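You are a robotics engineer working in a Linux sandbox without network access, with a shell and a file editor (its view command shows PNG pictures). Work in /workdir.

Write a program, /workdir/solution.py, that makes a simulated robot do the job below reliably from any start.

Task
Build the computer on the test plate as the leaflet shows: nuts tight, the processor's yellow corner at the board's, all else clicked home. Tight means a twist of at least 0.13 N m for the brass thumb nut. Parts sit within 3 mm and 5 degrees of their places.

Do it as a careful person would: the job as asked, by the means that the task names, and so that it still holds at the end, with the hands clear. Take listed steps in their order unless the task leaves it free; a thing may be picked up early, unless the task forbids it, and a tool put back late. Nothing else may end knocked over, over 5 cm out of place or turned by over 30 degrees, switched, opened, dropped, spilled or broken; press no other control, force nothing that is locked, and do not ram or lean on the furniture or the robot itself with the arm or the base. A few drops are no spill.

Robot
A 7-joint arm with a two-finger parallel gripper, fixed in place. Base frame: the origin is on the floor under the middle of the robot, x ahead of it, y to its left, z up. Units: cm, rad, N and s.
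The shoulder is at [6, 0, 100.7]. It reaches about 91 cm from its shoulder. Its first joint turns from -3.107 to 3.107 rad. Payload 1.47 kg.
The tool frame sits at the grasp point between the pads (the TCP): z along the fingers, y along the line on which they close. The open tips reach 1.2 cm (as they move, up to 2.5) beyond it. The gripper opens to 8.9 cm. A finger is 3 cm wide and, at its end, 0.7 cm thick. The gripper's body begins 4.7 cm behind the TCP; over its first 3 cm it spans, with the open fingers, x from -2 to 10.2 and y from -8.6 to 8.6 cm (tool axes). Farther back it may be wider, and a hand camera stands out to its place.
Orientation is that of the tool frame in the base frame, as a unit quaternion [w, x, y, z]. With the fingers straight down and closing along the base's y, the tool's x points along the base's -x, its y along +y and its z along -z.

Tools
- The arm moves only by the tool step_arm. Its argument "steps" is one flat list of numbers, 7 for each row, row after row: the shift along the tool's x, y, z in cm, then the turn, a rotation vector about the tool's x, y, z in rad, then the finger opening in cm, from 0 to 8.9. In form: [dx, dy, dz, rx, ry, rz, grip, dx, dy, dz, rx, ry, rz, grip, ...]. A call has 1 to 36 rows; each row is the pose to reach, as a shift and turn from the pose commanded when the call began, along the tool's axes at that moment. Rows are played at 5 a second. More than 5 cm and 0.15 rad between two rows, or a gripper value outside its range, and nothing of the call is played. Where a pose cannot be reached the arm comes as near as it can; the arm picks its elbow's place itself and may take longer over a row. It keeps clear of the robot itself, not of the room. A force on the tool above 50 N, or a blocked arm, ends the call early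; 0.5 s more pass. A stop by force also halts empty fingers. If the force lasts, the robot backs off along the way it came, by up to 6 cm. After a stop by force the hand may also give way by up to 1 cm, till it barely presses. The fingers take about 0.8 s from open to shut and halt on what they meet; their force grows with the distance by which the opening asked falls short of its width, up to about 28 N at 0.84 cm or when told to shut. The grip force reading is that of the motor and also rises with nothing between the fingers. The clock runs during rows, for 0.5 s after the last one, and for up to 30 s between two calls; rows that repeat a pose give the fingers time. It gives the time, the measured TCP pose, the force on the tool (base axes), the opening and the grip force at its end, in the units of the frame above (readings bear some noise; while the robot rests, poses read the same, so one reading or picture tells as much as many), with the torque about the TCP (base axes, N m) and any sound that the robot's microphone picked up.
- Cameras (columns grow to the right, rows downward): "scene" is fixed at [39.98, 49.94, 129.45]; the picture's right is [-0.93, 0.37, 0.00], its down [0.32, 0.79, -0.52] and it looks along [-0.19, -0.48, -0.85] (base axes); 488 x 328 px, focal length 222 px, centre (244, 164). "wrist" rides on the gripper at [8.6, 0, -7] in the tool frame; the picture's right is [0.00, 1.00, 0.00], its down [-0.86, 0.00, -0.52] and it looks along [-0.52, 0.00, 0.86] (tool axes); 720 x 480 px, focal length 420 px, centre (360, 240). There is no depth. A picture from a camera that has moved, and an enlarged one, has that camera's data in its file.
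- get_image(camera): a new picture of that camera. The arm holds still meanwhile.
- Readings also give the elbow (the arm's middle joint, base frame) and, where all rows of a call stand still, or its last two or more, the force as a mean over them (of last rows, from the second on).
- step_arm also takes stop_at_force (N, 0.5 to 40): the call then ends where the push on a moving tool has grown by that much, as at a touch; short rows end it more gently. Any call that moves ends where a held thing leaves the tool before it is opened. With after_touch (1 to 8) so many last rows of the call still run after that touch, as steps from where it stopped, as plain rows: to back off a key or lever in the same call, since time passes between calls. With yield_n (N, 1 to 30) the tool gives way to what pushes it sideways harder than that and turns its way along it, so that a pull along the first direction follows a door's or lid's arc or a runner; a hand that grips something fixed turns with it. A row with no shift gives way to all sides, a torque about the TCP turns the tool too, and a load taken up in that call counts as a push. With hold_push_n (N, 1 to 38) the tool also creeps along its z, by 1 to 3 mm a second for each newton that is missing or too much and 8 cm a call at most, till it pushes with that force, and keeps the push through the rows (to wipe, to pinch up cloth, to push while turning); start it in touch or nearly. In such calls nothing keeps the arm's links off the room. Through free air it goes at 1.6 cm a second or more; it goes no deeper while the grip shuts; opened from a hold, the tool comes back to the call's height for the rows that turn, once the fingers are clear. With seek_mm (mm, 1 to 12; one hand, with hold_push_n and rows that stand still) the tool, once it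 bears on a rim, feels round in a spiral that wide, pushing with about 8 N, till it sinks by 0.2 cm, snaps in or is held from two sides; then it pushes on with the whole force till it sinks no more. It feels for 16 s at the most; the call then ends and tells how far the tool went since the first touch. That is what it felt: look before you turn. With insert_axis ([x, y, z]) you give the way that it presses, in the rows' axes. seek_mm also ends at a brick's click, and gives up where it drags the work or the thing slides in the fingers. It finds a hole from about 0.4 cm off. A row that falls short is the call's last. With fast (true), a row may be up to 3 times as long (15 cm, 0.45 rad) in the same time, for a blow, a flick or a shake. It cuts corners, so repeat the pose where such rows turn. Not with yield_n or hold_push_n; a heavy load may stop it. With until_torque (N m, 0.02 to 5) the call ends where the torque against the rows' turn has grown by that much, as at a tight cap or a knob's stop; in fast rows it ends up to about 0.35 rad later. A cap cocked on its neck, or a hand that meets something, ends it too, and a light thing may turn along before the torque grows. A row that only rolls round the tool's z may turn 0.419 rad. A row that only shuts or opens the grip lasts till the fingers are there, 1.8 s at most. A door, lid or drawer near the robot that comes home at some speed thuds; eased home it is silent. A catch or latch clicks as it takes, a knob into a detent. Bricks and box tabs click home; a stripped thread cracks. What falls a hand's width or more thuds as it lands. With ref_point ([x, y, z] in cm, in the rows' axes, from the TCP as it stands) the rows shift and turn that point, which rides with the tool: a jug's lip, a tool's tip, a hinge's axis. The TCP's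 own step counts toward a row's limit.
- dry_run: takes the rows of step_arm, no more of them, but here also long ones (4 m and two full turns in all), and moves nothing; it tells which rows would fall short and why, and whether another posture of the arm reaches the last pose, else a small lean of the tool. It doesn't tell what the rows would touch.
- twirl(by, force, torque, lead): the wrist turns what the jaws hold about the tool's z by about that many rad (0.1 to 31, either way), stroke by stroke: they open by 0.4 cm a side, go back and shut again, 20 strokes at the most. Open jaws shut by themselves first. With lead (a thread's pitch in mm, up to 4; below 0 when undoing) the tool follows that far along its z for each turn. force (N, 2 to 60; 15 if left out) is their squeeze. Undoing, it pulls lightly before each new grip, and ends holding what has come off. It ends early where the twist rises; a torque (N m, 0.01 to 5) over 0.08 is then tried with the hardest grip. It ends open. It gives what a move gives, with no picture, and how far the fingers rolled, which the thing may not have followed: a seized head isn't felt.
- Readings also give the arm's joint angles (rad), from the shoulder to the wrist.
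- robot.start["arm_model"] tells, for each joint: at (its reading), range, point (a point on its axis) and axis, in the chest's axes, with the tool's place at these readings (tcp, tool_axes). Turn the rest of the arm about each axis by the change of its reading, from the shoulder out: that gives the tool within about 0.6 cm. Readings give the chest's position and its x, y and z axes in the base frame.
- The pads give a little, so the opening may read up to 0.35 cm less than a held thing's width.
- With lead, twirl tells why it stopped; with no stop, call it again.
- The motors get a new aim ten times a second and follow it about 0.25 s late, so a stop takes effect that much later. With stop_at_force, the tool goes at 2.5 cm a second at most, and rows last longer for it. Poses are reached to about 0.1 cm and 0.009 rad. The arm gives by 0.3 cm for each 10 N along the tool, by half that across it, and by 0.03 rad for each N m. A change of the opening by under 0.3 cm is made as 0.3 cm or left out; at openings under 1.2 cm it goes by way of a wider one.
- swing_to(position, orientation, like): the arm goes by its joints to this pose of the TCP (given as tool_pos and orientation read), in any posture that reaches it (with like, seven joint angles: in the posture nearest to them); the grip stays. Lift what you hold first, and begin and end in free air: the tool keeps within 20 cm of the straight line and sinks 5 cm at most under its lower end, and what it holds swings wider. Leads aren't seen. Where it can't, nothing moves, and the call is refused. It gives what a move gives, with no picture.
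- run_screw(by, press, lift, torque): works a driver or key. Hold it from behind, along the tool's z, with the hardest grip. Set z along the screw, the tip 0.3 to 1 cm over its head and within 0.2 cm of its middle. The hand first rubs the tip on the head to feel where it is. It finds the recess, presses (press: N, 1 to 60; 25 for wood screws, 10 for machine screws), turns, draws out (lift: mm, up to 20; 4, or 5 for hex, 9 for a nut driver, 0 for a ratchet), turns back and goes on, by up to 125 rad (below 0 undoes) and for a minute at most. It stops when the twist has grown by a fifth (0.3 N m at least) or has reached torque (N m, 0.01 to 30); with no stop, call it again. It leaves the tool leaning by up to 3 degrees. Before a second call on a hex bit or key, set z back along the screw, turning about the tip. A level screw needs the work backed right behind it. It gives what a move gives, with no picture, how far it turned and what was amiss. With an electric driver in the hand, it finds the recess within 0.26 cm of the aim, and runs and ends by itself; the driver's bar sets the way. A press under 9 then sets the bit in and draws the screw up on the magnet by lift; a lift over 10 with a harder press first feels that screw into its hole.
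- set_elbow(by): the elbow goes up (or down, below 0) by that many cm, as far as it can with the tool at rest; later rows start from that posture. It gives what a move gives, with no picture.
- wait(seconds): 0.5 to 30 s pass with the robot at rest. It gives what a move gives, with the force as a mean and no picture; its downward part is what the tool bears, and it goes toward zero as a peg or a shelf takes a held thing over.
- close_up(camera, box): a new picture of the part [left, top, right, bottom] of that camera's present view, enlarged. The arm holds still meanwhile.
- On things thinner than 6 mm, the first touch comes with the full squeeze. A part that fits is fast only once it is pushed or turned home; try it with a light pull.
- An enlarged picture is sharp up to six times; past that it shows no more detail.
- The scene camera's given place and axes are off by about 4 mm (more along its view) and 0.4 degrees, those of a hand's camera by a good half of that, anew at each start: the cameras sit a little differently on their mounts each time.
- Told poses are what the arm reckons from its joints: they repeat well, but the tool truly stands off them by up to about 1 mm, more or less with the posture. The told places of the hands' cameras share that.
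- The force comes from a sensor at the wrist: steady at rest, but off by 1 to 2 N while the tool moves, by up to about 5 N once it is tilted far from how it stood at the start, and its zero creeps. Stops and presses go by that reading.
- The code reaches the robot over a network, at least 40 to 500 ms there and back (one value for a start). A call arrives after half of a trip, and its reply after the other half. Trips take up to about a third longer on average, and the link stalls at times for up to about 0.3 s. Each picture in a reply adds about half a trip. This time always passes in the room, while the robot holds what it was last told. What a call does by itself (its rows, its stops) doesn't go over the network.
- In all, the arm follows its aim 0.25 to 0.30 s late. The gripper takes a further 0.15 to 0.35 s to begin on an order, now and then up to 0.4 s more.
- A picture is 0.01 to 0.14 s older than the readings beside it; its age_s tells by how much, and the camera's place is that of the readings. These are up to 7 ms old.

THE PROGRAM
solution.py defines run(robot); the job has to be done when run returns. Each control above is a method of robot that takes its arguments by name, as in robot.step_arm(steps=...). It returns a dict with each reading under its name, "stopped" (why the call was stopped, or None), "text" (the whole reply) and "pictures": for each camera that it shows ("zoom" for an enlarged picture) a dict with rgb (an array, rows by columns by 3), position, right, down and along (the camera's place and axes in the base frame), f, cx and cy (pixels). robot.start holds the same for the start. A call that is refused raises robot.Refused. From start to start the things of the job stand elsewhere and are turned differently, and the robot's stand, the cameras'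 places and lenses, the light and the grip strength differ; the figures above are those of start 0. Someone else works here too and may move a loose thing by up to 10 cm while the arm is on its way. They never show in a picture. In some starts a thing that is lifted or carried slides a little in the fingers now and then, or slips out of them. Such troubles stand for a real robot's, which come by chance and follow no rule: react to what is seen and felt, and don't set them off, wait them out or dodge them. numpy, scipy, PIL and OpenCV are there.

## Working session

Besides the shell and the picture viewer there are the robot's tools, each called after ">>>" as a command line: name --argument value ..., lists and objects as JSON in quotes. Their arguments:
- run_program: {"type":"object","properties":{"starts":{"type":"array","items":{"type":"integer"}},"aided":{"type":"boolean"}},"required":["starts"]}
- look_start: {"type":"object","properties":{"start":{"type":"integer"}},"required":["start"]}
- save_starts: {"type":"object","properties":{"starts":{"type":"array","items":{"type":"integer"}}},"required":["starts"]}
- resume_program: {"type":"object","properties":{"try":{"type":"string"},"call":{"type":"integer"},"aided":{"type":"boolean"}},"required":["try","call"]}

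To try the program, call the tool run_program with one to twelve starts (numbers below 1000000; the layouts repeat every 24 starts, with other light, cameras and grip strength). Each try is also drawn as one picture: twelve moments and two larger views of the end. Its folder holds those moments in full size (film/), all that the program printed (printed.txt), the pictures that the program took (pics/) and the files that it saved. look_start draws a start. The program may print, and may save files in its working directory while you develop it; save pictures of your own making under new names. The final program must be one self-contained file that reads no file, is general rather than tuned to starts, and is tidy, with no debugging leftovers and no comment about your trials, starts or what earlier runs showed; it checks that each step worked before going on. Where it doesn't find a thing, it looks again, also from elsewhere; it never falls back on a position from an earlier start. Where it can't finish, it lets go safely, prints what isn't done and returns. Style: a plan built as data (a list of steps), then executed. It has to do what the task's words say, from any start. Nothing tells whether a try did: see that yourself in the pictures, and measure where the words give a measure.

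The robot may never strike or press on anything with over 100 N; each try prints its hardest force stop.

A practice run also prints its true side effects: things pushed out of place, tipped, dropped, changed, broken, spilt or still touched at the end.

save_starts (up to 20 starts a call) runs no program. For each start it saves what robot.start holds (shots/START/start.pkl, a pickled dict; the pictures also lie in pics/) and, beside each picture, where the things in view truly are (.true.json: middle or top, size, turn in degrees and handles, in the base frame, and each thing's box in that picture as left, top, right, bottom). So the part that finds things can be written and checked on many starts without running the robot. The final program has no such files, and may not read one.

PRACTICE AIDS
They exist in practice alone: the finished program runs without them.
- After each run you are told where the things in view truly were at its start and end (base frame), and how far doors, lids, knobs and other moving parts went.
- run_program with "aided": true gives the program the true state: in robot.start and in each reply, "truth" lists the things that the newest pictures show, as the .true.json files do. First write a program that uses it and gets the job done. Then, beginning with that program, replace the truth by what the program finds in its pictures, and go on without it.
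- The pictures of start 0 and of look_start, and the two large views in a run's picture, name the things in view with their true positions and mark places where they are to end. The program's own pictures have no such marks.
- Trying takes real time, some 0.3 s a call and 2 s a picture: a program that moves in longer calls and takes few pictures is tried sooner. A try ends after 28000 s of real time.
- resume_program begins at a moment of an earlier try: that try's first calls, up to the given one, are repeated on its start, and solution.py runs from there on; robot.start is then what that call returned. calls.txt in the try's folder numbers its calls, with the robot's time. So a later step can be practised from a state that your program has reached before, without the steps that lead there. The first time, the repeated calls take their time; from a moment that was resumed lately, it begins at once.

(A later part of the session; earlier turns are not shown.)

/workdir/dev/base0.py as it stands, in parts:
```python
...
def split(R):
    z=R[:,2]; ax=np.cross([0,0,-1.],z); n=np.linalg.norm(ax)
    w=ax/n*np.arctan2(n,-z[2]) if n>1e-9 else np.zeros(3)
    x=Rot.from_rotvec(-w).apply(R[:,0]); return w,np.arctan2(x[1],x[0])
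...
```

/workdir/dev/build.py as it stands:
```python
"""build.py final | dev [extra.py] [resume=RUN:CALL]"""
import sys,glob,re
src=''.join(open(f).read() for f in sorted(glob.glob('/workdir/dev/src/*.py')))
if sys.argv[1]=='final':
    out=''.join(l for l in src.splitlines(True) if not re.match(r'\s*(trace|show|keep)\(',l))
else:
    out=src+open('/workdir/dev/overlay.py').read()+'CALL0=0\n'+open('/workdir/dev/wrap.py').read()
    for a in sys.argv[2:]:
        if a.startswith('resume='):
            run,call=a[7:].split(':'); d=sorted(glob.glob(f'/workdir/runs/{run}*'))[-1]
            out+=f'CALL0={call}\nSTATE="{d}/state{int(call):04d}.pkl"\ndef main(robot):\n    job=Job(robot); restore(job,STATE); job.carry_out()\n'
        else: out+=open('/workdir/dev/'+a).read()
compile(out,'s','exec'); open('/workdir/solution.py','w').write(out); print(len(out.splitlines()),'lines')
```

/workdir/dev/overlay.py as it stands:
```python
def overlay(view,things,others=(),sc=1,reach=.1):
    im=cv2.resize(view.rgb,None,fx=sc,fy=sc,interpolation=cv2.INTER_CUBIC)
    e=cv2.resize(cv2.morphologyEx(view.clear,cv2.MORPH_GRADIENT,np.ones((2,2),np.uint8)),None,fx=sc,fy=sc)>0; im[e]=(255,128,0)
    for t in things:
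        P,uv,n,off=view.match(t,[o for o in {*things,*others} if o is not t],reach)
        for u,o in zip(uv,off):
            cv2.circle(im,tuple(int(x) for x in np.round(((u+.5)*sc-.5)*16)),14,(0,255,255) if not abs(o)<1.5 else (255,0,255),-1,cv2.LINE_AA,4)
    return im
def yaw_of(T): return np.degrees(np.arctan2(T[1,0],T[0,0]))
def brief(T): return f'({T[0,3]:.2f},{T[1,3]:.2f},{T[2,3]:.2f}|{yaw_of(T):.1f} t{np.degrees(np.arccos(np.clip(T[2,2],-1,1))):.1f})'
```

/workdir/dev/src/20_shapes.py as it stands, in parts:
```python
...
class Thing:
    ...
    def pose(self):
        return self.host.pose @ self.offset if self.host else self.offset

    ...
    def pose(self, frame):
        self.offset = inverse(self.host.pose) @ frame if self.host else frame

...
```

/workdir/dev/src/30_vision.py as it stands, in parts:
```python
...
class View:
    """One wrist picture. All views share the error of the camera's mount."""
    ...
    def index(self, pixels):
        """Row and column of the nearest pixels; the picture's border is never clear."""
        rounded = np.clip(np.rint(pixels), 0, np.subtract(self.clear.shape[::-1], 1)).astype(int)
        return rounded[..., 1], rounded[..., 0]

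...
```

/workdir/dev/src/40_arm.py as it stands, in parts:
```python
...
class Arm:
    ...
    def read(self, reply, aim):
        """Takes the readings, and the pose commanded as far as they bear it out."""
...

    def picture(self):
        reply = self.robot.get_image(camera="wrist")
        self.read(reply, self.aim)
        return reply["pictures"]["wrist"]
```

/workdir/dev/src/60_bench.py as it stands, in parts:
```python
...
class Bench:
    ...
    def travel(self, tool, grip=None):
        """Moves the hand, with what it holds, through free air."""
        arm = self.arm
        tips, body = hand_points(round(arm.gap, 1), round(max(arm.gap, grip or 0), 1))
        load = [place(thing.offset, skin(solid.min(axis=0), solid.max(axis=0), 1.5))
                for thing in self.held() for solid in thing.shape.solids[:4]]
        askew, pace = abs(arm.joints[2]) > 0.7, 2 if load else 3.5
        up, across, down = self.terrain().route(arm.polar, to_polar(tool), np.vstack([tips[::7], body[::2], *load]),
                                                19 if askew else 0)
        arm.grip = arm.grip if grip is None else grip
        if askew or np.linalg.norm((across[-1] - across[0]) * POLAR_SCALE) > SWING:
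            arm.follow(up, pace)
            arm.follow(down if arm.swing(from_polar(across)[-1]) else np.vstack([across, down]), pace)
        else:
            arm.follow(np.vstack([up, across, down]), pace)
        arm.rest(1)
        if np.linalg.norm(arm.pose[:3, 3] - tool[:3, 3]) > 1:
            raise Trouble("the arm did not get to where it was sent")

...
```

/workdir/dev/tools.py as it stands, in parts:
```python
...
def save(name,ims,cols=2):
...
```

>>> run_program --starts '[10,0,5]' --aided true

```text
start 10: the program ran to its end; ended at 6 s after 3 calls; force stops 0; side effects: none; picture: runs/021_start10/film.png
truly, at the start (base frame, cm): test plate middle [51.3, 30.0, 75.5], turned -89.0 degrees; motherboard middle [56.0, 57.6, 78.1], turned -94.0 degrees; processor middle [53.8, -3.9, 76.0], turned -95.0 degrees; brass thumb nut middle [36.3, 35.9, 75.0], turned -144.0 degrees; brass thumb nut middle [33.5, 32.0, 75.0], turned -98.0 degrees; brass thumb nut middle [35.5, 20.1, 75.0], turned -39.0 degrees; brass thumb nut middle [46.9, 11.2, 75.0], turned 87.0 degrees; coin cell middle [59.7, -4.4, 76.0], turned -95.0 degrees; heat sink middle [36.5, 8.9, 75.5], turned 70.0 degrees; processor fan middle [35.6, -7.7, 74.7], turned -21.0 degrees; red memory module middle [54.0, 7.2, 76.4], turned -95.0 degrees; red memory module middle [58.0, 6.8, 76.4], turned -95.0 degrees; yellow power module middle [45.2, -1.4, 74.6], turned 29.0 degrees; purple licence dongle middle [65.4, -4.9, 76.9], turned -95.0 degrees; blue graphics card middle [66.0, 6.1, 77.7], turned 175.0 degrees; relay middle [37.1, -19.9, 75.1], turned -87.0 degrees
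truly, at the end (base frame, cm): test plate middle [51.3, 30.0, 75.5], turned -89.0 degrees; motherboard middle [56.0, 57.6, 78.1], turned -94.0 degrees; processor middle [53.8, -3.9, 76.0], turned -95.0 degrees; brass thumb nut middle [36.3, 35.9, 75.0], turned -144.0 degrees; brass thumb nut middle [33.5, 32.0, 75.0], turned -98.0 degrees; brass thumb nut middle [35.5, 20.1, 75.0], turned -39.0 degrees; brass thumb nut middle [46.9, 11.2, 75.0], turned 87.0 degrees; heat sink middle [36.5, 8.9, 75.5], turned 70.0 degrees; processor fan middle [35.6, -7.7, 74.7], turned -21.0 degrees; red memory module middle [54.0, 7.2, 76.4], turned -95.0 degrees; red memory module middle [58.0, 6.8, 76.4], turned -95.0 degrees; yellow power module middle [45.2, -1.4, 74.6], turned 29.0 degrees; blue graphics card middle [66.0, 6.1, 77.7], turned 175.0 degrees
y_out
    self.bench.explore()
    ~~~~~~~~~~~~~~~~~~^^
  File "solution.py", line 1083, in explore
    views = self.survey()
  File "solution.py", line 1059, in survey
    views.append(self.view())
                 ~~~~~~~~~^^
  File "solution.py", line 1041, in view
    return View(self.arm.picture(), self.arm.pose[:3, 3], self.arm.gap, self.mount)
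                ~~~~~~~~~~~~~~~~^^
  File "solution.py", line 818, in picture
    self.read(reply, self.aim)
    ~~~~~~~~~^^^^^^^^^^^^^^^^^
  File "solution.py", line 737, in read
    self.pose = pose(reply["tool_pos"], Rotation.from_quat(np.roll(reply["orientation"], -1)).as_matrix())
                     ~~~~~^^^^^^^^^^^^
KeyError: 'tool_pos'

end 5.7

start 0: the program ran to its end; ended at 6 s after 3 calls; force stops 0; side effects: none; picture: runs/021_start0/film.png
truly, at the start (base frame, cm): test plate middle [64.4, 27.6, 75.5], turned -91.0 degrees; motherboard middle [62.5, 56.0, 78.1], turned -108.0 degrees; processor middle [60.8, -4.6, 76.0], turned -94.0 degrees; brass thumb nut middle [46.4, 25.4, 75.0], turned -112.0 degrees; brass thumb nut middle [48.7, 36.8, 75.0], turned 104.0 degrees; brass thumb nut middle [45.7, 15.8, 75.0], turned 26.0 degrees; brass thumb nut middle [50.3, 11.6, 75.0], turned -136.0 degrees; coin cell middle [66.8, -5.0, 76.0], turned -94.0 degrees; heat sink middle [47.2, 4.8, 75.5], turned -1.0 degrees; processor fan middle [48.3, -11.8, 74.7], turned 123.0 degrees; red memory module middle [60.8, 6.4, 76.4], turned -94.0 degrees; red memory module middle [64.8, 6.1, 76.4], turned -94.0 degrees; yellow power module middle [65.1, -10.7, 74.9], turned -94.0 degrees; purple licence dongle middle [72.5, -5.4, 76.9], turned -94.0 degrees; blue graphics card middle [72.8, 5.6, 77.7], turned 176.0 degrees
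truly, at the end (base frame, cm): test plate middle [64.4, 27.6, 75.5], turned -91.0 degrees; motherboard middle [62.5, 56.0, 78.1], turned -108.0 degrees; processor middle [60.8, -4.6, 76.0], turned -94.0 degrees; brass thumb nut middle [46.4, 25.4, 75.0], turned -112.0 degrees; brass thumb nut middle [48.7, 36.8, 75.0], turned 104.0 degrees; brass thumb nut middle [45.7, 15.8, 75.0], turned 26.0 degrees; brass thumb nut middle [50.3, 11.6, 75.0], turned -136.0 degrees; coin cell middle [66.8, -5.0, 76.0], turned -94.0 degrees; heat sink middle [47.2, 4.8, 75.5], turned -1.0 degrees; processor fan middle [48.3, -11.8, 74.7], turned 123.0 degrees; red memory module middle [60.8, 6.4, 76.4], turned -94.0 degrees; red memory module middle [64.8, 6.1, 76.4], turned -94.0 degrees; yellow power module middle [65.1, -10.7, 74.9], turned -94.0 degrees; purple licence dongle middle [72.5, -5.4, 76.9], turned -94.0 degrees; blue graphics card middle [72.8, 5.6, 77.7], turned 176.0 degrees
y_out
    self.bench.explore()
    ~~~~~~~~~~~~~~~~~~^^
  File "solution.py", line 1083, in explore
    views = self.survey()
  File "solution.py", line 1059, in survey
    views.append(self.view())
                 ~~~~~~~~~^^
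  File "solution.py", line 1041, in view
    return View(self.arm.picture(), self.arm.pose[:3, 3], self.arm.gap, self.mount)
                ~~~~~~~~~~~~~~~~^^
  File "solution.py", line 818, in picture
    self.read(reply, self.aim)
    ~~~~~~~~~^^^^^^^^^^^^^^^^^
  File "solution.py", line 737, in read
    self.pose = pose(reply["tool_pos"], Rotation.from_quat(np.roll(reply["orientation"], -1)).as_matrix())
                     ~~~~~^^^^^^^^^^^^
KeyError: 'tool_pos'

end 5.4

start 5: the program ran to its end; ended at 5 s after 3 calls; force stops 0; side effects: none; picture: runs/021_start5/film.png
truly, at the start (base frame, cm): test plate middle [59.1, 27.2, 75.5], turned -97.0 degrees; motherboard middle [54.8, 54.6, 78.1], turned -110.0 degrees; processor middle [57.8, -7.3, 76.0], turned -87.0 degrees; brass thumb nut middle [44.7, 24.1, 75.0], turned -174.0 degrees; brass thumb nut middle [39.5, 28.9, 75.0], turned 104.0 degrees; brass thumb nut middle [38.4, 21.0, 75.0], turned 74.0 degrees; brass thumb nut middle [35.9, 14.4, 75.0], turned -137.0 degrees; coin cell middle [63.8, -7.0, 76.0], turned -87.0 degrees; heat sink middle [42.0, 12.2, 75.5], turned -94.0 degrees; processor fan middle [38.0, 2.0, 74.7], turned -1.0 degrees; red memory module middle [56.5, 3.6, 76.4], turned -87.0 degrees; red memory module middle [60.5, 3.8, 76.4], turned -87.0 degrees; yellow power module middle [45.8, -1.6, 74.6], turned 156.0 degrees; purple licence dongle middle [69.5, -6.7, 76.9], turned -87.0 degrees; blue graphics card middle [68.5, 4.2, 77.7], turned -177.0 degrees
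truly, at the end (base frame, cm): test plate middle [59.1, 27.2, 75.5], turned -97.0 degrees; motherboard middle [54.8, 54.6, 78.1], turned -110.0 degrees; processor middle [57.8, -7.3, 76.0], turned -87.0 degrees; brass thumb nut middle [44.7, 24.1, 75.0], turned -174.0 degrees; brass thumb nut middle [39.5, 28.9, 75.0], turned 104.0 degrees; brass thumb nut middle [38.4, 21.0, 75.0], turned 74.0 degrees; brass thumb nut middle [35.9, 14.4, 75.0], turned -137.0 degrees; heat sink middle [42.0, 12.2, 75.5], turned -94.0 degrees; processor fan middle [38.0, 2.0, 74.7], turned -1.0 degrees; red memory module middle [56.5, 3.6, 76.4], turned -87.0 degrees; red memory module middle [60.5, 3.8, 76.4], turned -87.0 degrees; yellow power module middle [45.8, -1.6, 74.6], turned 156.0 degrees; blue graphics card middle [68.5, 4.2, 77.7], turned -177.0 degrees
y_out
    self.bench.explore()
    ~~~~~~~~~~~~~~~~~~^^
  File "solution.py", line 1083, in explore
    views = self.survey()
  File "solution.py", line 1059, in survey
    views.append(self.view())
                 ~~~~~~~~~^^
  File "solution.py", line 1041, in view
    return View(self.arm.picture(), self.arm.pose[:3, 3], self.arm.gap, self.mount)
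                ~~~~~~~~~~~~~~~~^^
  File "solution.py", line 818, in picture
    self.read(reply, self.aim)
    ~~~~~~~~~^^^^^^^^^^^^^^^^^
  File "solution.py", line 737, in read
    self.pose = pose(reply["tool_pos"], Rotation.from_quat(np.roll(reply["orientation"], -1)).as_matrix())
                     ~~~~~^^^^^^^^^^^^
KeyError: 'tool_pos'

end 5.3
```

```bash
cd /workdir/runs; for d in 021*; do echo == $d; grep -E "TROUBLE|GAVE|SEATED|REFUSED|END|Error|LOST" $d/log.txt | cut -c1-200; done
```

```text
== 021_start0
KeyError: 'tool_pos'
[3 5] END cpu 0.089 pics 1
== 021_start10
KeyError: 'tool_pos'
[3 6] END cpu 0.320 pics 1
== 021_start5
KeyError: 'tool_pos'
[3 5] END cpu 0.093 pics 1
```

```bash
cd /workdir/dev; python3 - <<'E'
p='src/40_arm.py'; s=open(p).read()
s=s[:s.index('\n    def picture')]
open(p,'w').write(s)
p='src/60_bench.py'; s=open(p).read()
s=s.replace('''        return View(self.arm.picture(), self.arm.pose[:3, 3], self.arm.gap, self.mount)''','''        arm = self.arm
        return View(arm.robot.get_image(camera="wrist")["pictures"]["wrist"], arm.pose[:3, 3], arm.gap, self.mount)''')
open(p,'w').write(s)
E
python3 build.py dev
```

```text
1552 lines
```

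>>> run_program --starts '[10,0,5]' --aided true

```text
start 10: the program ran to its end; ended at 1085 s after 639 calls; force stops 1, the hardest at 50 N; side effects: mb power is still touched; picture: runs/022_start10/film.png
truly, at the start (base frame, cm): test plate middle [51.3, 30.0, 75.5], turned -89.0 degrees; motherboard middle [56.0, 57.6, 78.1], turned -94.0 degrees; processor middle [53.8, -3.9, 76.0], turned -95.0 degrees; brass thumb nut middle [36.3, 35.9, 75.0], turned -144.0 degrees; brass thumb nut middle [33.5, 32.0, 75.0], turned -98.0 degrees; brass thumb nut middle [35.5, 20.1, 75.0], turned -39.0 degrees; brass thumb nut middle [46.9, 11.2, 75.0], turned 87.0 degrees; coin cell middle [59.7, -4.4, 76.0], turned -95.0 degrees; heat sink middle [36.5, 8.9, 75.5], turned 70.0 degrees; processor fan middle [35.6, -7.7, 74.7], turned -21.0 degrees; red memory module middle [54.0, 7.2, 76.4], turned -95.0 degrees; red memory module middle [58.0, 6.8, 76.4], turned -95.0 degrees; yellow power module middle [45.2, -1.4, 74.6], turned 29.0 degrees; purple licence dongle middle [65.4, -4.9, 76.9], turned -95.0 degrees; blue graphics card middle [66.0, 6.1, 77.7], turned 175.0 degrees; relay middle [37.1, -19.9, 75.1], turned -87.0 degrees
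truly, at the end (base frame, cm): test plate middle [51.3, 30.0, 75.5], turned -89.0 degrees; motherboard middle [51.4, 30.0, 77.6], turned -89.0 degrees; brass thumb nut middle [59.6, 39.7, 77.2], turned -20.0 degrees; brass thumb nut middle [60.1, 20.7, 77.2], turned -11.0 degrees; brass thumb nut middle [43.1, 20.3, 77.2], turned 73.0 degrees; brass thumb nut middle [42.6, 39.3, 77.2], turned -95.0 degrees; coin cell middle [50.2, 24.0, 76.8], turned -74.0 degrees; heat sink middle [53.4, 29.6, 78.5], turned 91.0 degrees; processor fan middle [53.4, 29.6, 80.4], turned 1.0 degrees; red memory module middle [44.6, 29.9, 78.0], turned -89.0 degrees; red memory module middle [47.1, 30.0, 78.0], turned -89.0 degrees; yellow power module middle [45.0, 25.0, 94.7], turned 33.0 degrees; purple licence dongle middle [56.3, 24.0, 78.7], turned -89.0 degrees; blue graphics card middle [65.9, 6.1, 77.7], turned 175.0 degrees; parts holder middle [59.9, 3.4, 75.3], turned -95.0 degrees; board rest middle [56.0, 57.6, 75.2], turned -94.0 degrees
truly, parts that move: spares box right front ear turns from 90 (shut) to 0 (open) degrees: -0 at the start, -0 to -0 on the way, -0 at the end; spares box inner wall turns from 90 (shut) to 0 (open) degrees: 0 at the start, 0 to 0 on the way, 0 at the end
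Stopped: the power module could not be fitted. Not done: power module, graphics card
end 1084.3

start 0: the program ran to its end; ended at 1177 s after 570 calls; force stops 0; side effects: mb fan is still touched; picture: runs/022_start0/film.png
truly, at the start (base frame, cm): test plate middle [64.4, 27.6, 75.5], turned -91.0 degrees; motherboard middle [62.5, 56.0, 78.1], turned -108.0 degrees; processor middle [60.8, -4.6, 76.0], turned -94.0 degrees; brass thumb nut middle [46.4, 25.4, 75.0], turned -112.0 degrees; brass thumb nut middle [48.7, 36.8, 75.0], turned 104.0 degrees; brass thumb nut middle [45.7, 15.8, 75.0], turned 26.0 degrees; brass thumb nut middle [50.3, 11.6, 75.0], turned -136.0 degrees; coin cell middle [66.8, -5.0, 76.0], turned -94.0 degrees; heat sink middle [47.2, 4.8, 75.5], turned -1.0 degrees; processor fan middle [48.3, -11.8, 74.7], turned 123.0 degrees; red memory module middle [60.8, 6.4, 76.4], turned -94.0 degrees; red memory module middle [64.8, 6.1, 76.4], turned -94.0 degrees; yellow power module middle [65.1, -10.7, 74.9], turned -94.0 degrees; purple licence dongle middle [72.5, -5.4, 76.9], turned -94.0 degrees; blue graphics card middle [72.8, 5.6, 77.7], turned 176.0 degrees
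truly, at the end (base frame, cm): test plate middle [64.4, 27.6, 75.5], turned -91.0 degrees; motherboard middle [64.5, 27.7, 77.6], turned -91.0 degrees; brass thumb nut middle [72.8, 18.0, 77.2], turned -69.0 degrees; brass thumb nut middle [73.0, 37.0, 77.2], turned 106.0 degrees; brass thumb nut middle [55.8, 18.2, 77.2], turned 146.0 degrees; brass thumb nut middle [56.0, 37.2, 77.2], turned -3.0 degrees; coin cell middle [63.2, 21.7, 76.8], turned -76.0 degrees; heat sink middle [66.5, 27.2, 78.5], turned 89.0 degrees; processor fan middle [56.9, 24.4, 95.6], turned -154.0 degrees; red memory module middle [60.8, 6.4, 76.4], turned -94.0 degrees; red memory module middle [64.8, 6.1, 76.4], turned -94.0 degrees; blue graphics card middle [72.8, 5.6, 77.7], turned 176.0 degrees; parts holder middle [66.8, 2.8, 75.3], turned -94.0 degrees; leaflet middle [91.5, 32.9, 87.3], turned -99.0 degrees; board rest middle [62.5, 56.0, 75.2], turned -108.0 degrees
Stopped: the fan could not be fitted. Not done: fan, second memory module, first memory module, dongle, power module, graphics card
end 1176.2

start 5: the program ran to its end; ended at 1268 s after 737 calls; force stops 0; side effects: none; picture: runs/022_start5/film.png
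truly, at the start (base frame, cm): test plate middle [59.1, 27.2, 75.5], turned -97.0 degrees; motherboard middle [54.8, 54.6, 78.1], turned -110.0 degrees; processor middle [57.8, -7.3, 76.0], turned -87.0 degrees; brass thumb nut middle [44.7, 24.1, 75.0], turned -174.0 degrees; brass thumb nut middle [39.5, 28.9, 75.0], turned 104.0 degrees; brass thumb nut middle [38.4, 21.0, 75.0], turned 74.0 degrees; brass thumb nut middle [35.9, 14.4, 75.0], turned -137.0 degrees; coin cell middle [63.8, -7.0, 76.0], turned -87.0 degrees; heat sink middle [42.0, 12.2, 75.5], turned -94.0 degrees; processor fan middle [38.0, 2.0, 74.7], turned -1.0 degrees; red memory module middle [56.5, 3.6, 76.4], turned -87.0 degrees; red memory module middle [60.5, 3.8, 76.4], turned -87.0 degrees; yellow power module middle [45.8, -1.6, 74.6], turned 156.0 degrees; purple licence dongle middle [69.5, -6.7, 76.9], turned -87.0 degrees; blue graphics card middle [68.5, 4.2, 77.7], turned -177.0 degrees
truly, at the end (base frame, cm): test plate middle [59.0, 27.2, 75.5], turned -97.0 degrees; motherboard middle [59.0, 27.3, 77.6], turned -97.0 degrees; brass thumb nut middle [68.5, 35.7, 77.2], turned -138.0 degrees; brass thumb nut middle [66.4, 16.8, 77.2], turned -172.0 degrees; brass thumb nut middle [51.6, 37.6, 77.2], turned -161.0 degrees; brass thumb nut middle [49.5, 18.7, 77.2], turned 27.0 degrees; coin cell middle [57.0, 21.5, 76.8], turned -67.0 degrees; heat sink middle [61.0, 26.6, 78.5], turned -97.0 degrees; processor fan middle [61.0, 26.6, 80.4], turned -7.0 degrees; red memory module middle [52.3, 28.1, 78.0], turned -97.0 degrees; red memory module middle [54.8, 27.8, 78.0], turned -97.0 degrees; yellow power module middle [59.5, 18.0, 78.2], turned 84.0 degrees; purple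 licence dongle middle [63.1, 20.6, 78.7], turned -96.0 degrees; blue graphics card middle [61.0, 33.9, 79.3], turned -97.0 degrees; parts holder middle [62.9, 0.7, 75.3], turned -87.0 degrees; board rest middle [54.8, 54.6, 75.2], turned -110.0 degrees
truly, parts that move: spares box right front ear turns from 90 (shut) to 0 (open) degrees: -0 at the start, -0 to -0 on the way, -0 at the end; spares box inner wall turns from 90 (shut) to 0 (open) degrees: 0 at the start, 0 to 0 on the way, 0 at the end
end 1267.7
```

```bash
cd /workdir/runs; for d in 022*; do echo == $d; grep -E "TROUBLE|GAVE|SEATED|REFUSED|END|Error|LOST" $d/log.txt | cut -c1-200; done
```

```text
== 022_start0
[12 14] REFUSED it found no way there; nothing moved
[98 195] SEATED board [-0.07  0.08  0.12] [-0.  0.  0.]
[179 423] SEATED first nut 0.831 [-0.03  0.09  0.  ] [-0. -0. -0.] 0
[307 708] SEATED second nut 0.817 [ 0.13 -0.08  0.  ] [-0.   -0.    0.11] 0
[368 837] SEATED third nut 0.816 [0.08 0.1  0.  ] [-0.  0. -0.] 0
[429 967] SEATED fourth nut 0.811 [-0.12 -0.07  0.  ] [-0.   -0.   -0.01] 0
[462 1014] SEATED processor 0.812 [-0.07  0.05  0.  ] [-0.   -0.   -0.01] 0
[503 1076] SEATED coin cell 1.000 [-0.02  0.    0.01] [ 0.   -0.    0.02] 1
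[532 1123] SEATED heat sink 0.604 [-0.02 -0.   -0.01] [ 0.  0. -0.] 2
[550 1153] TROUBLE fan the motherboard is no longer where it was
[555 1159] TROUBLE fan the motherboard is no longer where it was
[562 1168] TROUBLE fan the motherboard is no longer where it was
[564 1172] GAVE UP the fan could not be fitted
[569 1176] END cpu 84.104 pics 70
== 022_start10
[12 12] REFUSED it found no way there; nothing moved
[93 169] SEATED board [-0.07  0.02  0.11] [-0.  0. -0.]
[152 280] SEATED first nut 0.850 [ 0.   -0.04  0.01] [ 0. -0. -0.] 0
[211 394] SEATED second nut 0.845 [-0.08 -0.05  0.  ] [-0.   -0.    0.02] 0
[272 523] SEATED third nut 0.821 [-0.03 -0.09  0.  ] [ 0.   -0.   -0.05] 0
[333 644] SEATED fourth nut 0.796 [0.09 0.04 0.  ] [ 0.   -0.    0.06] 0
[366 688] SEATED processor 0.829 [-0.07  0.02  0.  ] [-0.   -0.   -0.01] 0
[407 741] SEATED coin cell 1.000 [-0.01  0.    0.01] [ 0.   -0.    0.01] 1
[438 791] SEATED heat sink 0.566 [-0.01  0.01 -0.  ] [-0. -0. -0.] 2
[450 808] TROUBLE fan the arm was stopped on its way: stopped in row 4: the held thing left the tool; the commanded pose is now the measured one
[456 815] LOST fan
[490 869] SEATED fan 0.528 [-0.05 -0.01 -0.  ] [-0.   -0.   -0.19] 3
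[519 909] SEATED second memory module 0.992 [-0.02  0.    0.  ] [0. 0. 0.] 4
[537 932] TROUBLE first memory module the motherboard is no longer where it was
[555 956] SEATED first memory module 0.989 [-0.01  0.    0.  ] [-0. -0.  0.] 5
[584 997] SEATED dongle 0.938 [-0.84  0.29 -0.  ] [ 0.   -0.    0.02] 6
[594 1018] TROUBLE power module the arm was stopped on its way: the force on the tool passed its limit at 50 N (the readings are from after the stop); the commanded pose is now the measured one
[624 1069] TROUBLE power module the motherboard is no longer where it was
[631 1076] TROUBLE power module the motherboard is no longer where it was
[633 1079] GAVE UP the power module could not be fitted
[638 1084] END cpu 99.487 pics 101
== 022_start5
[12 12] REFUSED it found no way there; nothing moved
[78 153] TROUBLE motherboard the arm was stopped on its way: stopped in row 3: the held thing left the tool; the commanded pose is now the measured one
[88 164] LOST motherboard
[128 215] SEATED board [-0.07  0.02  0.1 ] [0. 0. 0.]
[189 333] SEATED first nut 0.881 [ 0.01 -0.08  0.  ] [0.   0.   0.02] 0
[286 562] SEATED second nut 0.804 [ 0.09 -0.03  0.  ] [-0.   -0.    0.01] 0
[345 676] SEATED third nut 0.850 [-0.06 -0.08  0.  ] [-0.   -0.   -0.01] 0
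[404 790] SEATED fourth nut 0.829 [-0.06 -0.06  0.  ] [-0.   -0.    0.05] 0
[437 832] SEATED processor 0.894 [-0.05  0.02 -0.  ] [-0.   -0.    0.01] 0
[478 884] SEATED coin cell 1.000 [-0.01  0.01  0.  ] [-0. -0. -0.] 1
[509 934] SEATED heat sink 0.603 [-0.06 -0.   -0.  ] [-0. -0. -0.] 2
[527 958] TROUBLE fan the motherboard is no longer where it was
[534 964] TROUBLE fan the motherboard is no longer where it was
[554 995] SEATED fan 0.554 [ 0.04  0.   -0.  ] [0.   0.   0.06] 3
[583 1037] SEATED second memory module 0.968 [-0.01  0.   -0.  ] [ 0.  0. -0.] 4
[612 1078] SEATED first memory module 0.973 [-0.01 -0.   -0.  ] [ 0.  0. -0.] 5
[641 1120] SEATED dongle 0.918 [-0.83  0.29 -0.  ] [-0.  -0.   0.1] 6
[659 1151] REFUSED it found no way there; nothing moved
[702 1223] SEATED power module 0.709 [0.01 0.   0.  ] [-0. -0.  0.] 7
[731 1263] SEATED graphics card 0.746 [-0.01  0.   -0.  ] [0. 0. 0.] 8
[735 1268] END cpu 110.424 pics 108
```

View /workdir/runs/022_start5/film.png

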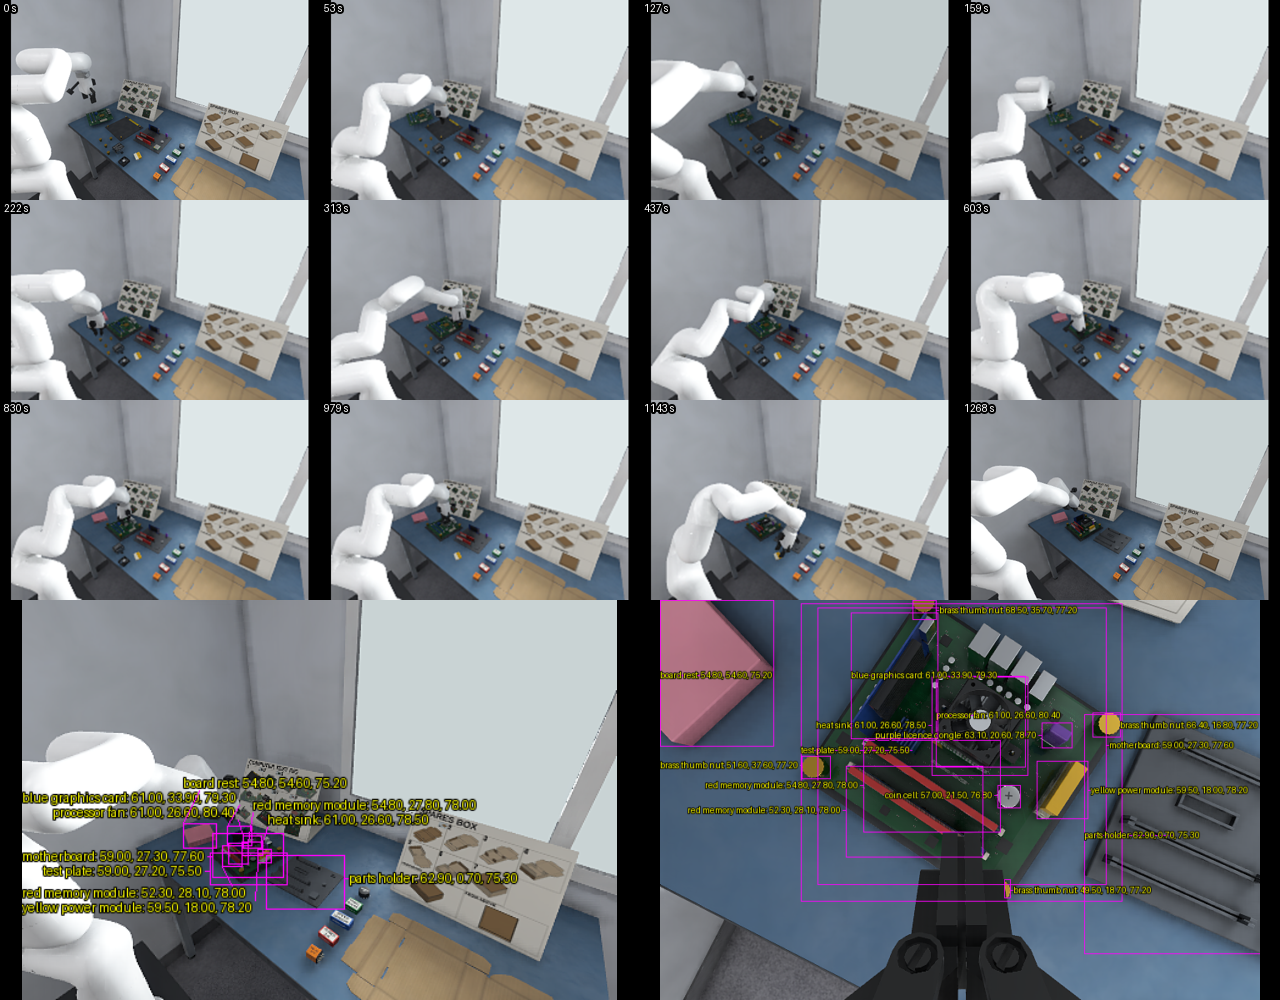

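```bash
cd /workdir/runs; f(){ awk -v a=$2 -v b=$3 '{n=substr($1,2)+0} n>=a && n<=b' $1/log.txt | cut -c1-210; }; g(){ awk -v a=$2 -v b=$3 '$1>=a && $1<=b' $1/mycalls.txt | sed -E 's/T=.*g=/g=/' | cut -c1-230; }; f 022_start5 72 100;  g 022_start5 74 81; echo; f 022_start10 445 470; g 022_start10 447 452
```

```text
[72 145] refit motherboard 0.851
[72 145]    see refit motherboard (54.87,54.53,76.67|-109.5 t0.1)  true-est=[-0.07  0.07  0.03] yaw=-110.0 tilt=0
[76 150] grip 3.200 3.280 [ 0.05  0.02 -0.04] [ 0.07 -0.15 -0.05]
[78 153]    ! ['stopped in row 3: the held thing left the tool; the commanded pose is now the measured one']
[78 153] TROUBLE motherboard the arm was stopped on its way: stopped in row 3: the held thing left the tool; the commanded pose is now the measured one
[79 153]    see trouble motherboard (54.88,54.57,79.82|-109.6 t0.1)  true-est=[-0.08  0.13 -3.12] yaw=-109.0 tilt=0
[85 162] refit test plate 0.822
[85 162]    see refit test plate (59.09,27.25,74.03|-96.2 t0.1)  true-est=[ 0.01 -0.05  0.02] yaw=-97.0 tilt=0
[88 164] refit motherboard 0.299
[88 164]    see refit motherboard (55.26,53.70,79.82|-107.2 t0.1)  true-est=[-0.45  1.   -3.12] yaw=-109.0 tilt=0
[88 164] LOST motherboard
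[94 171] candidate ['motherboard'] 0.902 (54.77,54.69,76.68|-108.6 t0.0)
[94 171] plan motherboard to 0 cost 0.098 0.215 ahead 0.000 direct 0.313
[94 171] move [71.21  0.91 79.34  0.05 -0.13  0.33] [55.09  0.53 78.86  0.11 -0.08  0.93] 3.280 True 0.000
74 147.3 step_arm n=1 {} p=[49.59, 56.3, 80.33] F=[0.25, -0.24, -0.22] g=4.23/0.0 q=[ 0.86  0.94  0.06  1.14 -0.01  0.93 -0.33] []
75 148.9 step_arm n=5 {'stop_at_force': 4} p=[49.58, 56.3, 79.35] F=[0.2, -0.3, -0.2] g=4.23/0.1 q=[ 0.86  0.96  0.06  1.14 -0.01  0.92 -0.33] []
76 150.3 step_arm n=2 {} p=[49.57, 56.3, 79.37] F=[0.07, -0.15, -0.05] g=3.2/27.8 q=[ 0.86  0.96  0.07  1.14 -0.01  0.92 -0.33] []
77 152.1 step_arm n=6 {'stop_at_force': 12} p=[49.58, 56.34, 80.62] F=[0.5, -0.1, -3.2] g=3.2/27.6 q=[ 0.86  0.94  0.07  1.14 -0.01  0.94 -0.33] []
78 153.4 step_arm n=3 {} p=[49.61, 56.33, 82.51] F=[0.3, -0.3, -0.4] g=0.0/16.7 q=[ 0.86  0.92  0.07  1.13 -0.01  0.97 -0.33] ['stopped in row 3: the held thing left the tool; the commanded pose is now the measured one']
80 155.1 step_arm n=2 {} p=[49.6, 56.32, 82.52] F=[0.36, -0.29, -0.46] g=4.23/0.0 q=[ 0.86  0.92  0.07  1.12 -0.01  0.97 -0.33] []
81 157.1 step_arm n=7 {'stop_at_force': 8} p=[49.62, 56.32, 85.52] F=[0.5, -0.2, -0.6] g=4.23/0.0 q=[ 0.86  0.88  0.07  1.09 -0.01  1.04 -0.33] []

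[448 805] grip 5.000 5.000 [-0.03  0.01 -0.04] [-0.3  -0.33  0.85]
[450 808]    ! ['stopped in row 4: the held thing left the tool; the commanded pose is now the measured one']
[450 808] TROUBLE fan the arm was stopped on its way: stopped in row 4: the held thing left the tool; the commanded pose is now the measured one
[451 808]    see trouble fan (35.50,-7.61,81.02|159.4 t0.3)  true-est=[-0.   -0.08 -7.07] yaw=-21.0 tilt=0
[456 815] refit fan 0.208
[456 815]    see refit fan (36.59,-8.09,81.02|-179.6 t0.3)  true-est=[-1.09  0.39 -7.07] yaw=-21.0 tilt=0
[456 815] LOST fan
[462 824] candidate ['fan'] 0.743 (35.40,-7.65,74.01|-20.4 t0.0)
[462 824] candidate [] 0.478 (59.07,26.89,76.38|46.2 t0.0)
[462 824] candidate [] 0.390 (55.89,23.50,76.38|-10.1 t0.0)
[462 824] plan fan to 0 cost 0.001 0.029 ahead 0.000 direct 0.030
[462 824] move [30.38 -0.25 76.75  0.    0.   -0.1 ] [55.81  0.56 82.47  0.    0.   -0.54] 5.000 True 0.000
[465 830] refit fan 0.897
[465 830]    see refit fan (35.45,-7.65,74.01|159.4 t0.0)  true-est=[ 0.04 -0.05 -0.06] yaw=-21.0 tilt=0
[469 836] grip 5.000 5.000 [ 0.02 -0.01 -0.02] [-0.3  -0.34  1.07]
447 802.8 step_arm n=6 {'stop_at_force': 4} p=[35.55, -7.7, 76.8] F=[0.0, -0.2, 1.0] g=5.98/0.0 q=[-0.33 -0.08  0.07  2.84  0.01  0.39  0.1 ] []
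448 804.7 step_arm n=2 {} p=[35.63, -7.69, 76.82] F=[-0.3, -0.33, 0.85] g=5.0/27.6 q=[-0.33 -0.08  0.07  2.83  0.01  0.39  0.1 ] []
449 806.5 step_arm n=6 {'stop_at_force': 12} p=[35.59, -7.71, 78.12] F=[-0.4, -0.1, 0.2] g=5.0/27.8 q=[-0.32 -0.13  0.07  2.83  0.02  0.44  0.09] []
450 808.1 step_arm n=6 {} p=[35.54, -7.64, 83.8] F=[-0.4, -0.2, 0.2] g=3.18/1.5 q=[-0.31 -0.34  0.06  2.79  0.04  0.69  0.08] ['stopped in row 4: the held thing left the tool; the commanded pose is now the measured one']
452 810.1 step_arm n=2 {} p=[35.58, -7.63, 83.81] F=[-0.24, -0.34, 0.68] g=5.98/0.0 q=[-0.31 -0.34  0.06  2.79  0.04  0.69  0.08] []
```

```bash
cd /workdir/runs; f(){ awk -v a=$2 -v b=$3 '{n=substr($1,2)+0} n>=a && n<=b' $1/log.txt | cut -c1-210; }; g(){ awk -v a=$2 -v b=$3 '$1>=a && $1<=b' $1/mycalls.txt | sed -E 's/T=.*g=/g=/' | cut -c1-260; }; f 022_start10 584 633 | grep -v candidate;  g 022_start10 586 600; cat ../dev/mont.py; ls 022_start0/v05[3-6]* 022_start10/v05[3-9]* 022_start10/v06*
```

```text
[584 997] refit motherboard 0.319
[584 997]    see refit motherboard (51.43,29.44,76.14|-92.5 t0.2)  true-est=[-0.03  0.56  0.06] yaw=-89.0 tilt=0
[584 997] refit dongle 0.938
[584 997]    see refit dongle (56.27,23.86,76.53|-91.3 t0.2)  true-est=[0.03 0.14 0.07] yaw=-89.0 tilt=0
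[584 997] SEATED dongle 0.938 [-0.84  0.29 -0.  ] [ 0.   -0.    0.02] 6
[584 997] STATE 584 12
[593 1011] refit power module 0.700
[593 1011]    see refit power module (46.76,-0.49,74.70|28.6 t88.0)  true-est=[ 0.   -0.03 -0.16] yaw=29.0 tilt=90
[593 1011] plan power module to 0 cost 4.541 4.258 ahead 0.000 direct 8.799
[593 1011] move [37.76 -0.06 76.82  0.45 -0.7   0.57] [49.86  0.37 79.89  0.64 -0.28 -1.99] 4.600 True 0.000
[594 1018] TROUBLE power module the arm was stopped on its way: the force on the tool passed its limit at 50 N (the readings are from after the stop); the commanded pose is now the measured one
[595 1018]    see trouble power module (46.76,-0.49,74.70|28.6 t88.0)  true-est=[ 0.   -0.03 -0.16] yaw=29.0 tilt=90
[606 1033] refit power module 0.698
[606 1033]    see refit power module (46.78,-0.49,74.69|21.0 t87.6)  true-est=[-0.01 -0.02 -0.16] yaw=29.0 tilt=90
[606 1033] plan power module to 0 cost 4.438 4.258 ahead 0.000 direct 8.696
[606 1033] move [37.8  -0.06 76.83  0.45 -0.7   0.57] [49.86  0.37 79.89  0.64 -0.28 -1.99] 4.600 True 0.000
[610 1042] refit power module 0.703
[610 1042]    see refit power module (46.74,-0.52,74.68|21.0 t87.6)  true-est=[ 0.03 -0.   -0.15] yaw=29.0 tilt=90
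[616 1055] grip 4.580 4.600 [ 0.03 -0.05 -0.05] [-0.78 -1.07  1.31]
[622 1067] held power module 0.778 [ 0.01 -0.01  0.02] [ 0.28 -2.6  -0.13] 4.580
[622 1067] refit motherboard 0.444
[622 1067]    see refit motherboard (51.34,29.96,76.25|-88.8 t0.2)  true-est=[ 0.06  0.05 -0.06] yaw=-89.0 tilt=0
[622 1067]    see hover power module (52.52,20.22,79.27|-92.5 t0.5)  true-est=[-0.02  0.19 -0.07] yaw=-92.0 tilt=2
[624 1069] held power module 0.764 [ 0.01 -0.    0.03] [-0.31 10.99  0.48] 4.580
[624 1069] refit motherboard 0.219
[624 1069]    see refit motherboard (51.50,29.81,76.21|-84.5 t0.3)  true-est=[-0.11  0.2  -0.02] yaw=-89.0 tilt=0
[624 1069] TROUBLE power module the motherboard is no longer where it was
[625 1069]    see trouble power module (53.00,20.74,78.06|-89.0 t0.3)  true-est=[-0.    0.15 -0.06] yaw=-89.0 tilt=2
[629 1074] held power module 0.764 [-0.03 -0.    0.02] [-0.   -5.8  -0.07] 4.580
[629 1074] refit motherboard 0.461
[629 1074]    see refit motherboard (51.36,29.95,76.27|-88.7 t0.3)  true-est=[ 0.04  0.05 -0.08] yaw=-89.0 tilt=0
[629 1074]    see hover power module (53.89,20.87,79.32|-84.5 t0.6)  true-est=[ 0.    0.15 -0.12] yaw=-84.0 tilt=1
[631 1076] held power module 0.764 [-0.01 -0.    0.02] [-0.07 -0.99  0.18] 4.580
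[631 1076] refit motherboard 0.234
[631 1076]    see refit motherboard (51.24,29.06,76.17|-80.7 t0.2)  true-est=[0.15 0.95 0.02] yaw=-89.0 tilt=0
[631 1076] TROUBLE power module the motherboard is no longer where it was
[632 1076]    see trouble power module (53.06,20.81,78.14|-88.8 t0.2)  true-est=[ 0.03  0.09 -0.04] yaw=-89.0 tilt=2
[633 1079] GAVE UP the power module could not be fitted
586 1002.5 step_arm n=1 {} p=[42.7, 2.55, 86.77] F=[-0.5, -0.78, 1.22] g=0.0/19.4 q=[-0.13 -0.28  0.32  2.69 -0.41  0.6   1.45] []
588 1006.9 swing_to n=0 {} p=[42.47, -4.71, 86.77] F=[-0.5, -0.9, 1.1] g=0.0/20.0 q=[ 0.11 -0.29 -0.37  2.69  0.39  0.6  -1.44] []
589 1007.7 step_arm n=1 {} p=[42.46, -4.69, 86.78] F=[-0.37, -1.0, 1.06] g=0.0/19.9 q=[ 0.11 -0.29 -0.37  2.69  0.39  0.6  -1.44] []
591 1010.4 swing_to n=0 {} p=[40.87, -1.04, 86.82] F=[-0.5, -1.3, 1.1] g=0.0/19.5 q=[-0.07 -0.46  0.05  2.92  0.05  0.32 -0.03] []
592 1011.2 step_arm n=1 {} p=[40.86, -1.04, 86.8] F=[-0.53, -1.05, 1.23] g=0.0/19.8 q=[-0.07 -0.45  0.05  2.92  0.05  0.32 -0.04] []
594 1017.5 swing_to n=0 {} p=[38.01, -11.04, 76.84] F=[-1.9, -1.1, 4.9] g=0.0/20.2 q=[-1.33  0.16  0.57  2.93 -0.92 -0.34 -0.45] ['stops so far: 1, the hardest at 50 N', 'stopped: the force on the tool passed its limit at 50 N (the readings are from after the 
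596 1019.6 step_arm n=7 {'stop_at_force': 8} p=[38.11, -11.05, 79.87] F=[-0.8, -0.9, 1.1] g=5.6/0.0 q=[-1.5   0.07  0.69  2.76 -1.71 -0.32  0.35] ['stops so far: 1, the hardest at 50 N']
597 1021.2 step_arm n=3 {} p=[38.08, -11.04, 82.49] F=[-0.9, -0.8, 1.1] g=0.0/20.5 q=[-1.45 -0.01  0.67  2.66 -2.04 -0.41  0.76] ['stops so far: 1, the hardest at 50 N']
598 1023.9 swing_to n=0 {} p=[42.7, 2.55, 86.9] F=[-0.3, -0.9, 1.2] g=0.0/20.6 q=[-0.15 -0.29  0.35  2.69 -0.39  0.6   1.44] ['stops so far: 1, the hardest at 50 N']
599 1024.7 step_arm n=1 {} p=[42.74, 2.52, 86.9] F=[-0.51, -0.9, 1.12] g=0.0/20.6 q=[-0.15 -0.29  0.35  2.69 -0.39  0.6   1.43] ['stops so far: 1, the hardest at 50 N']
import sys,glob
from PIL import Image, ImageDraw
# usage: mont.py rundir out cols scale n1 n2 ...
run,out,cols,sc=sys.argv[1],sys.argv[2],int(sys.argv[3]),float(sys.argv[4])
run=sorted(glob.glob(f'/workdir/runs/{run}*'))[-1]
fs=[]
for a in sys.argv[5:]:
    if '-' in a:
        lo,hi=map(int,a.split('-')); ns=range(lo,hi+1)
    else: ns=[int(a)]
    for n in ns: fs+=sorted(glob.glob(f'{run}/pics/{n:03d}_*.png'))
w,h=int(720*sc),int(480*sc)
M=Image.new('RGB',(w*cols,h*((len(fs)+cols-1)//cols)))
for i,f in enumerate(fs):
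    im=Image.open(f).convert('RGB'); im.thumbnail((w,h),Image.LANCZOS) if sc<=1 else None
    if sc>1: im=im.resize((int(im.width*sc),int(im.height*sc)),Image.LANCZOS)
    ImageDraw.Draw(im).text((3,3),f.split('/')[-1][:-4],fill=(255,255,0)); M.paste(im,(w*(i%cols),h*(i//cols)))
M.save(f'/workdir/view/{out}.png'); print(len(fs),M.size)
022_start0/v0532_refit.jpg
022_start0/v0535_refit.jpg
022_start0/v0538_refit.jpg
022_start0/v0548_hover.jpg
022_start0/v0548_refit.jpg
022_start0/v0550_refit.jpg
022_start0/v0551_trouble.jpg
022_start0/v0555_refit.jpg
022_start0/v0556_trouble.jpg
022_start0/v0560_hover.jpg
022_start0/v0560_refit.jpg
022_start0/v0562_refit.jpg
022_start0/v0563_trouble.jpg
022_start0/v0569_end.jpg
022_start10/v0535_hover.jpg
022_start10/v0535_refit.jpg
022_start10/v0537_refit.jpg
022_start10/v0538_trouble.jpg
022_start10/v0542_hover.jpg
022_start10/v0542_refit.jpg
022_start10/v0544_hover.jpg
022_start10/v0544_refit.jpg
022_start10/v0555_refit.jpg
022_start10/v0558_refit.jpg
022_start10/v0561_refit.jpg
022_start10/v0571_hover.jpg
022_start10/v0571_refit.jpg
022_start10/v0573_hover.jpg
022_start10/v0573_refit.jpg
022_start10/v0584_refit.jpg
022_start10/v0593_refit.jpg
022_start10/v0595_trouble.jpg
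022_start10/v0606_refit.jpg
022_start10/v0610_refit.jpg
022_start10/v0622_hover.jpg
022_start10/v0622_refit.jpg
022_start10/v0624_refit.jpg
022_start10/v0625_trouble.jpg
022_start10/v0629_hover.jpg
022_start10/v0629_refit.jpg
022_start10/v0631_refit.jpg
022_start10/v0632_trouble.jpg
022_start10/v0638_end.jpg
```

```bash
cd /workdir; cat > dev/vm.py <<'E'
import sys,glob
from PIL import Image, ImageDraw
# usage: vm.py cols scale run:n[tag] ...
cols,sc=int(sys.argv[1]),float(sys.argv[2]); fs=[]
for a in sys.argv[3:]:
    if ':' in a: run,a=a.split(':')
    n=''.join(c for c in a if c.isdigit()); tag=a[len(n):]
    fs+=sorted(glob.glob(f'/workdir/runs/{run}/v{int(n):04d}_{tag}*.jpg'))[:1]
w,h=int(720*sc),int(480*sc)
M=Image.new('RGB',(w*cols,h*((len(fs)+cols-1)//cols)))
for i,f in enumerate(fs):
    im=Image.open(f).convert('RGB').resize((w,h),Image.LANCZOS)
    ImageDraw.Draw(im).text((3,3),f[14:-4],fill=(255,255,0)); M.paste(im,(w*(i%cols),h*(i//cols)))
M.save('/workdir/view/a.png'); print(len(fs),M.size)
E
python3 dev/vm.py 2 0.9 022_start0:548r 550r 022_start10:537r 584r 622r 624r; awk '$1>=593 && $1<=612' runs/022_start10/mycalls.txt | sed -E 's/T=.*g=/g=/' | cut -c1-150
```

```text
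6 (1296, 1296)
594 1017.5 swing_to n=0 {} p=[38.01, -11.04, 76.84] F=[-1.9, -1.1, 4.9] g=0.0/20.2 q=[-1.33  0.16  0.57  2.93 -0.92 -0.34 -0.45] ['stops so far: 1, th
596 1019.6 step_arm n=7 {'stop_at_force': 8} p=[38.11, -11.05, 79.87] F=[-0.8, -0.9, 1.1] g=5.6/0.0 q=[-1.5   0.07  0.69  2.76 -1.71 -0.32  0.35] ['st
597 1021.2 step_arm n=3 {} p=[38.08, -11.04, 82.49] F=[-0.9, -0.8, 1.1] g=0.0/20.5 q=[-1.45 -0.01  0.67  2.66 -2.04 -0.41  0.76] ['stops so far: 1, th
598 1023.9 swing_to n=0 {} p=[42.7, 2.55, 86.9] F=[-0.3, -0.9, 1.2] g=0.0/20.6 q=[-0.15 -0.29  0.35  2.69 -0.39  0.6   1.44] ['stops so far: 1, the ha
599 1024.7 step_arm n=1 {} p=[42.74, 2.52, 86.9] F=[-0.51, -0.9, 1.12] g=0.0/20.6 q=[-0.15 -0.29  0.35  2.69 -0.39  0.6   1.43] ['stops so far: 1, the
601 1029.1 swing_to n=0 {} p=[42.55, -4.69, 86.91] F=[-0.1, -0.9, 1.0] g=0.0/20.1 q=[ 0.13 -0.29 -0.39  2.69  0.38  0.6  -1.42] ['stops so far: 1, the
602 1029.9 step_arm n=1 {} p=[42.55, -4.7, 86.92] F=[-0.38, -0.77, 0.95] g=0.0/20.3 q=[ 0.13 -0.29 -0.39  2.69  0.38  0.6  -1.42] ['stops so far: 1, t
604 1032.6 swing_to n=0 {} p=[40.86, -1.03, 86.82] F=[-0.5, -0.6, 1.2] g=0.0/20.6 q=[-0.07 -0.46  0.04  2.92  0.05  0.33 -0.04] ['stops so far: 1, the
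605 1033.4 step_arm n=1 {} p=[40.87, -1.03, 86.82] F=[-0.4, -0.64, 1.18] g=0.0/20.7 q=[-0.06 -0.45  0.04  2.92  0.05  0.33 -0.04] ['stops so far: 1, t
607 1039.9 swing_to n=0 {} p=[40.56, -4.05, 81.1] F=[-0.7, -1.2, 1.3] g=0.0/20.4 q=[-1.72  0.47  0.82  2.9  -1.26 -0.51 -0.24] ['stops so far: 1, the 
608 1041.2 step_arm n=3 {} p=[40.55, -4.04, 80.25] F=[-0.8, -0.9, 1.1] g=5.56/0.0 q=[-1.66  0.5   0.77  2.91 -1.17 -0.53 -0.35] ['stops so far: 1, the
609 1042.0 step_arm n=1 {} p=[40.55, -4.05, 80.25] F=[-0.62, -1.06, 1.21] g=5.56/0.0 q=[-1.66  0.5   0.77  2.91 -1.17 -0.53 -0.35] ['stops so far: 1, 
611 1044.2 step_arm n=6 {} p=[40.54, -4.01, 93.06] F=[-0.5, -0.8, 1.1] g=5.56/0.1 q=[-1.9  -0.27  1.04  2.72 -1.74 -1.06  0.7 ] ['stops so far: 1, the
612 1048.2 swing_to n=0 {} p=[43.69, -2.19, 93.06] F=[-0.9, -1.1, 1.3] g=5.56/0.0 q=[ 0.35 -0.66 -0.53  2.92  0.92  0.24 -1.55] ['stops so far: 1, the
```

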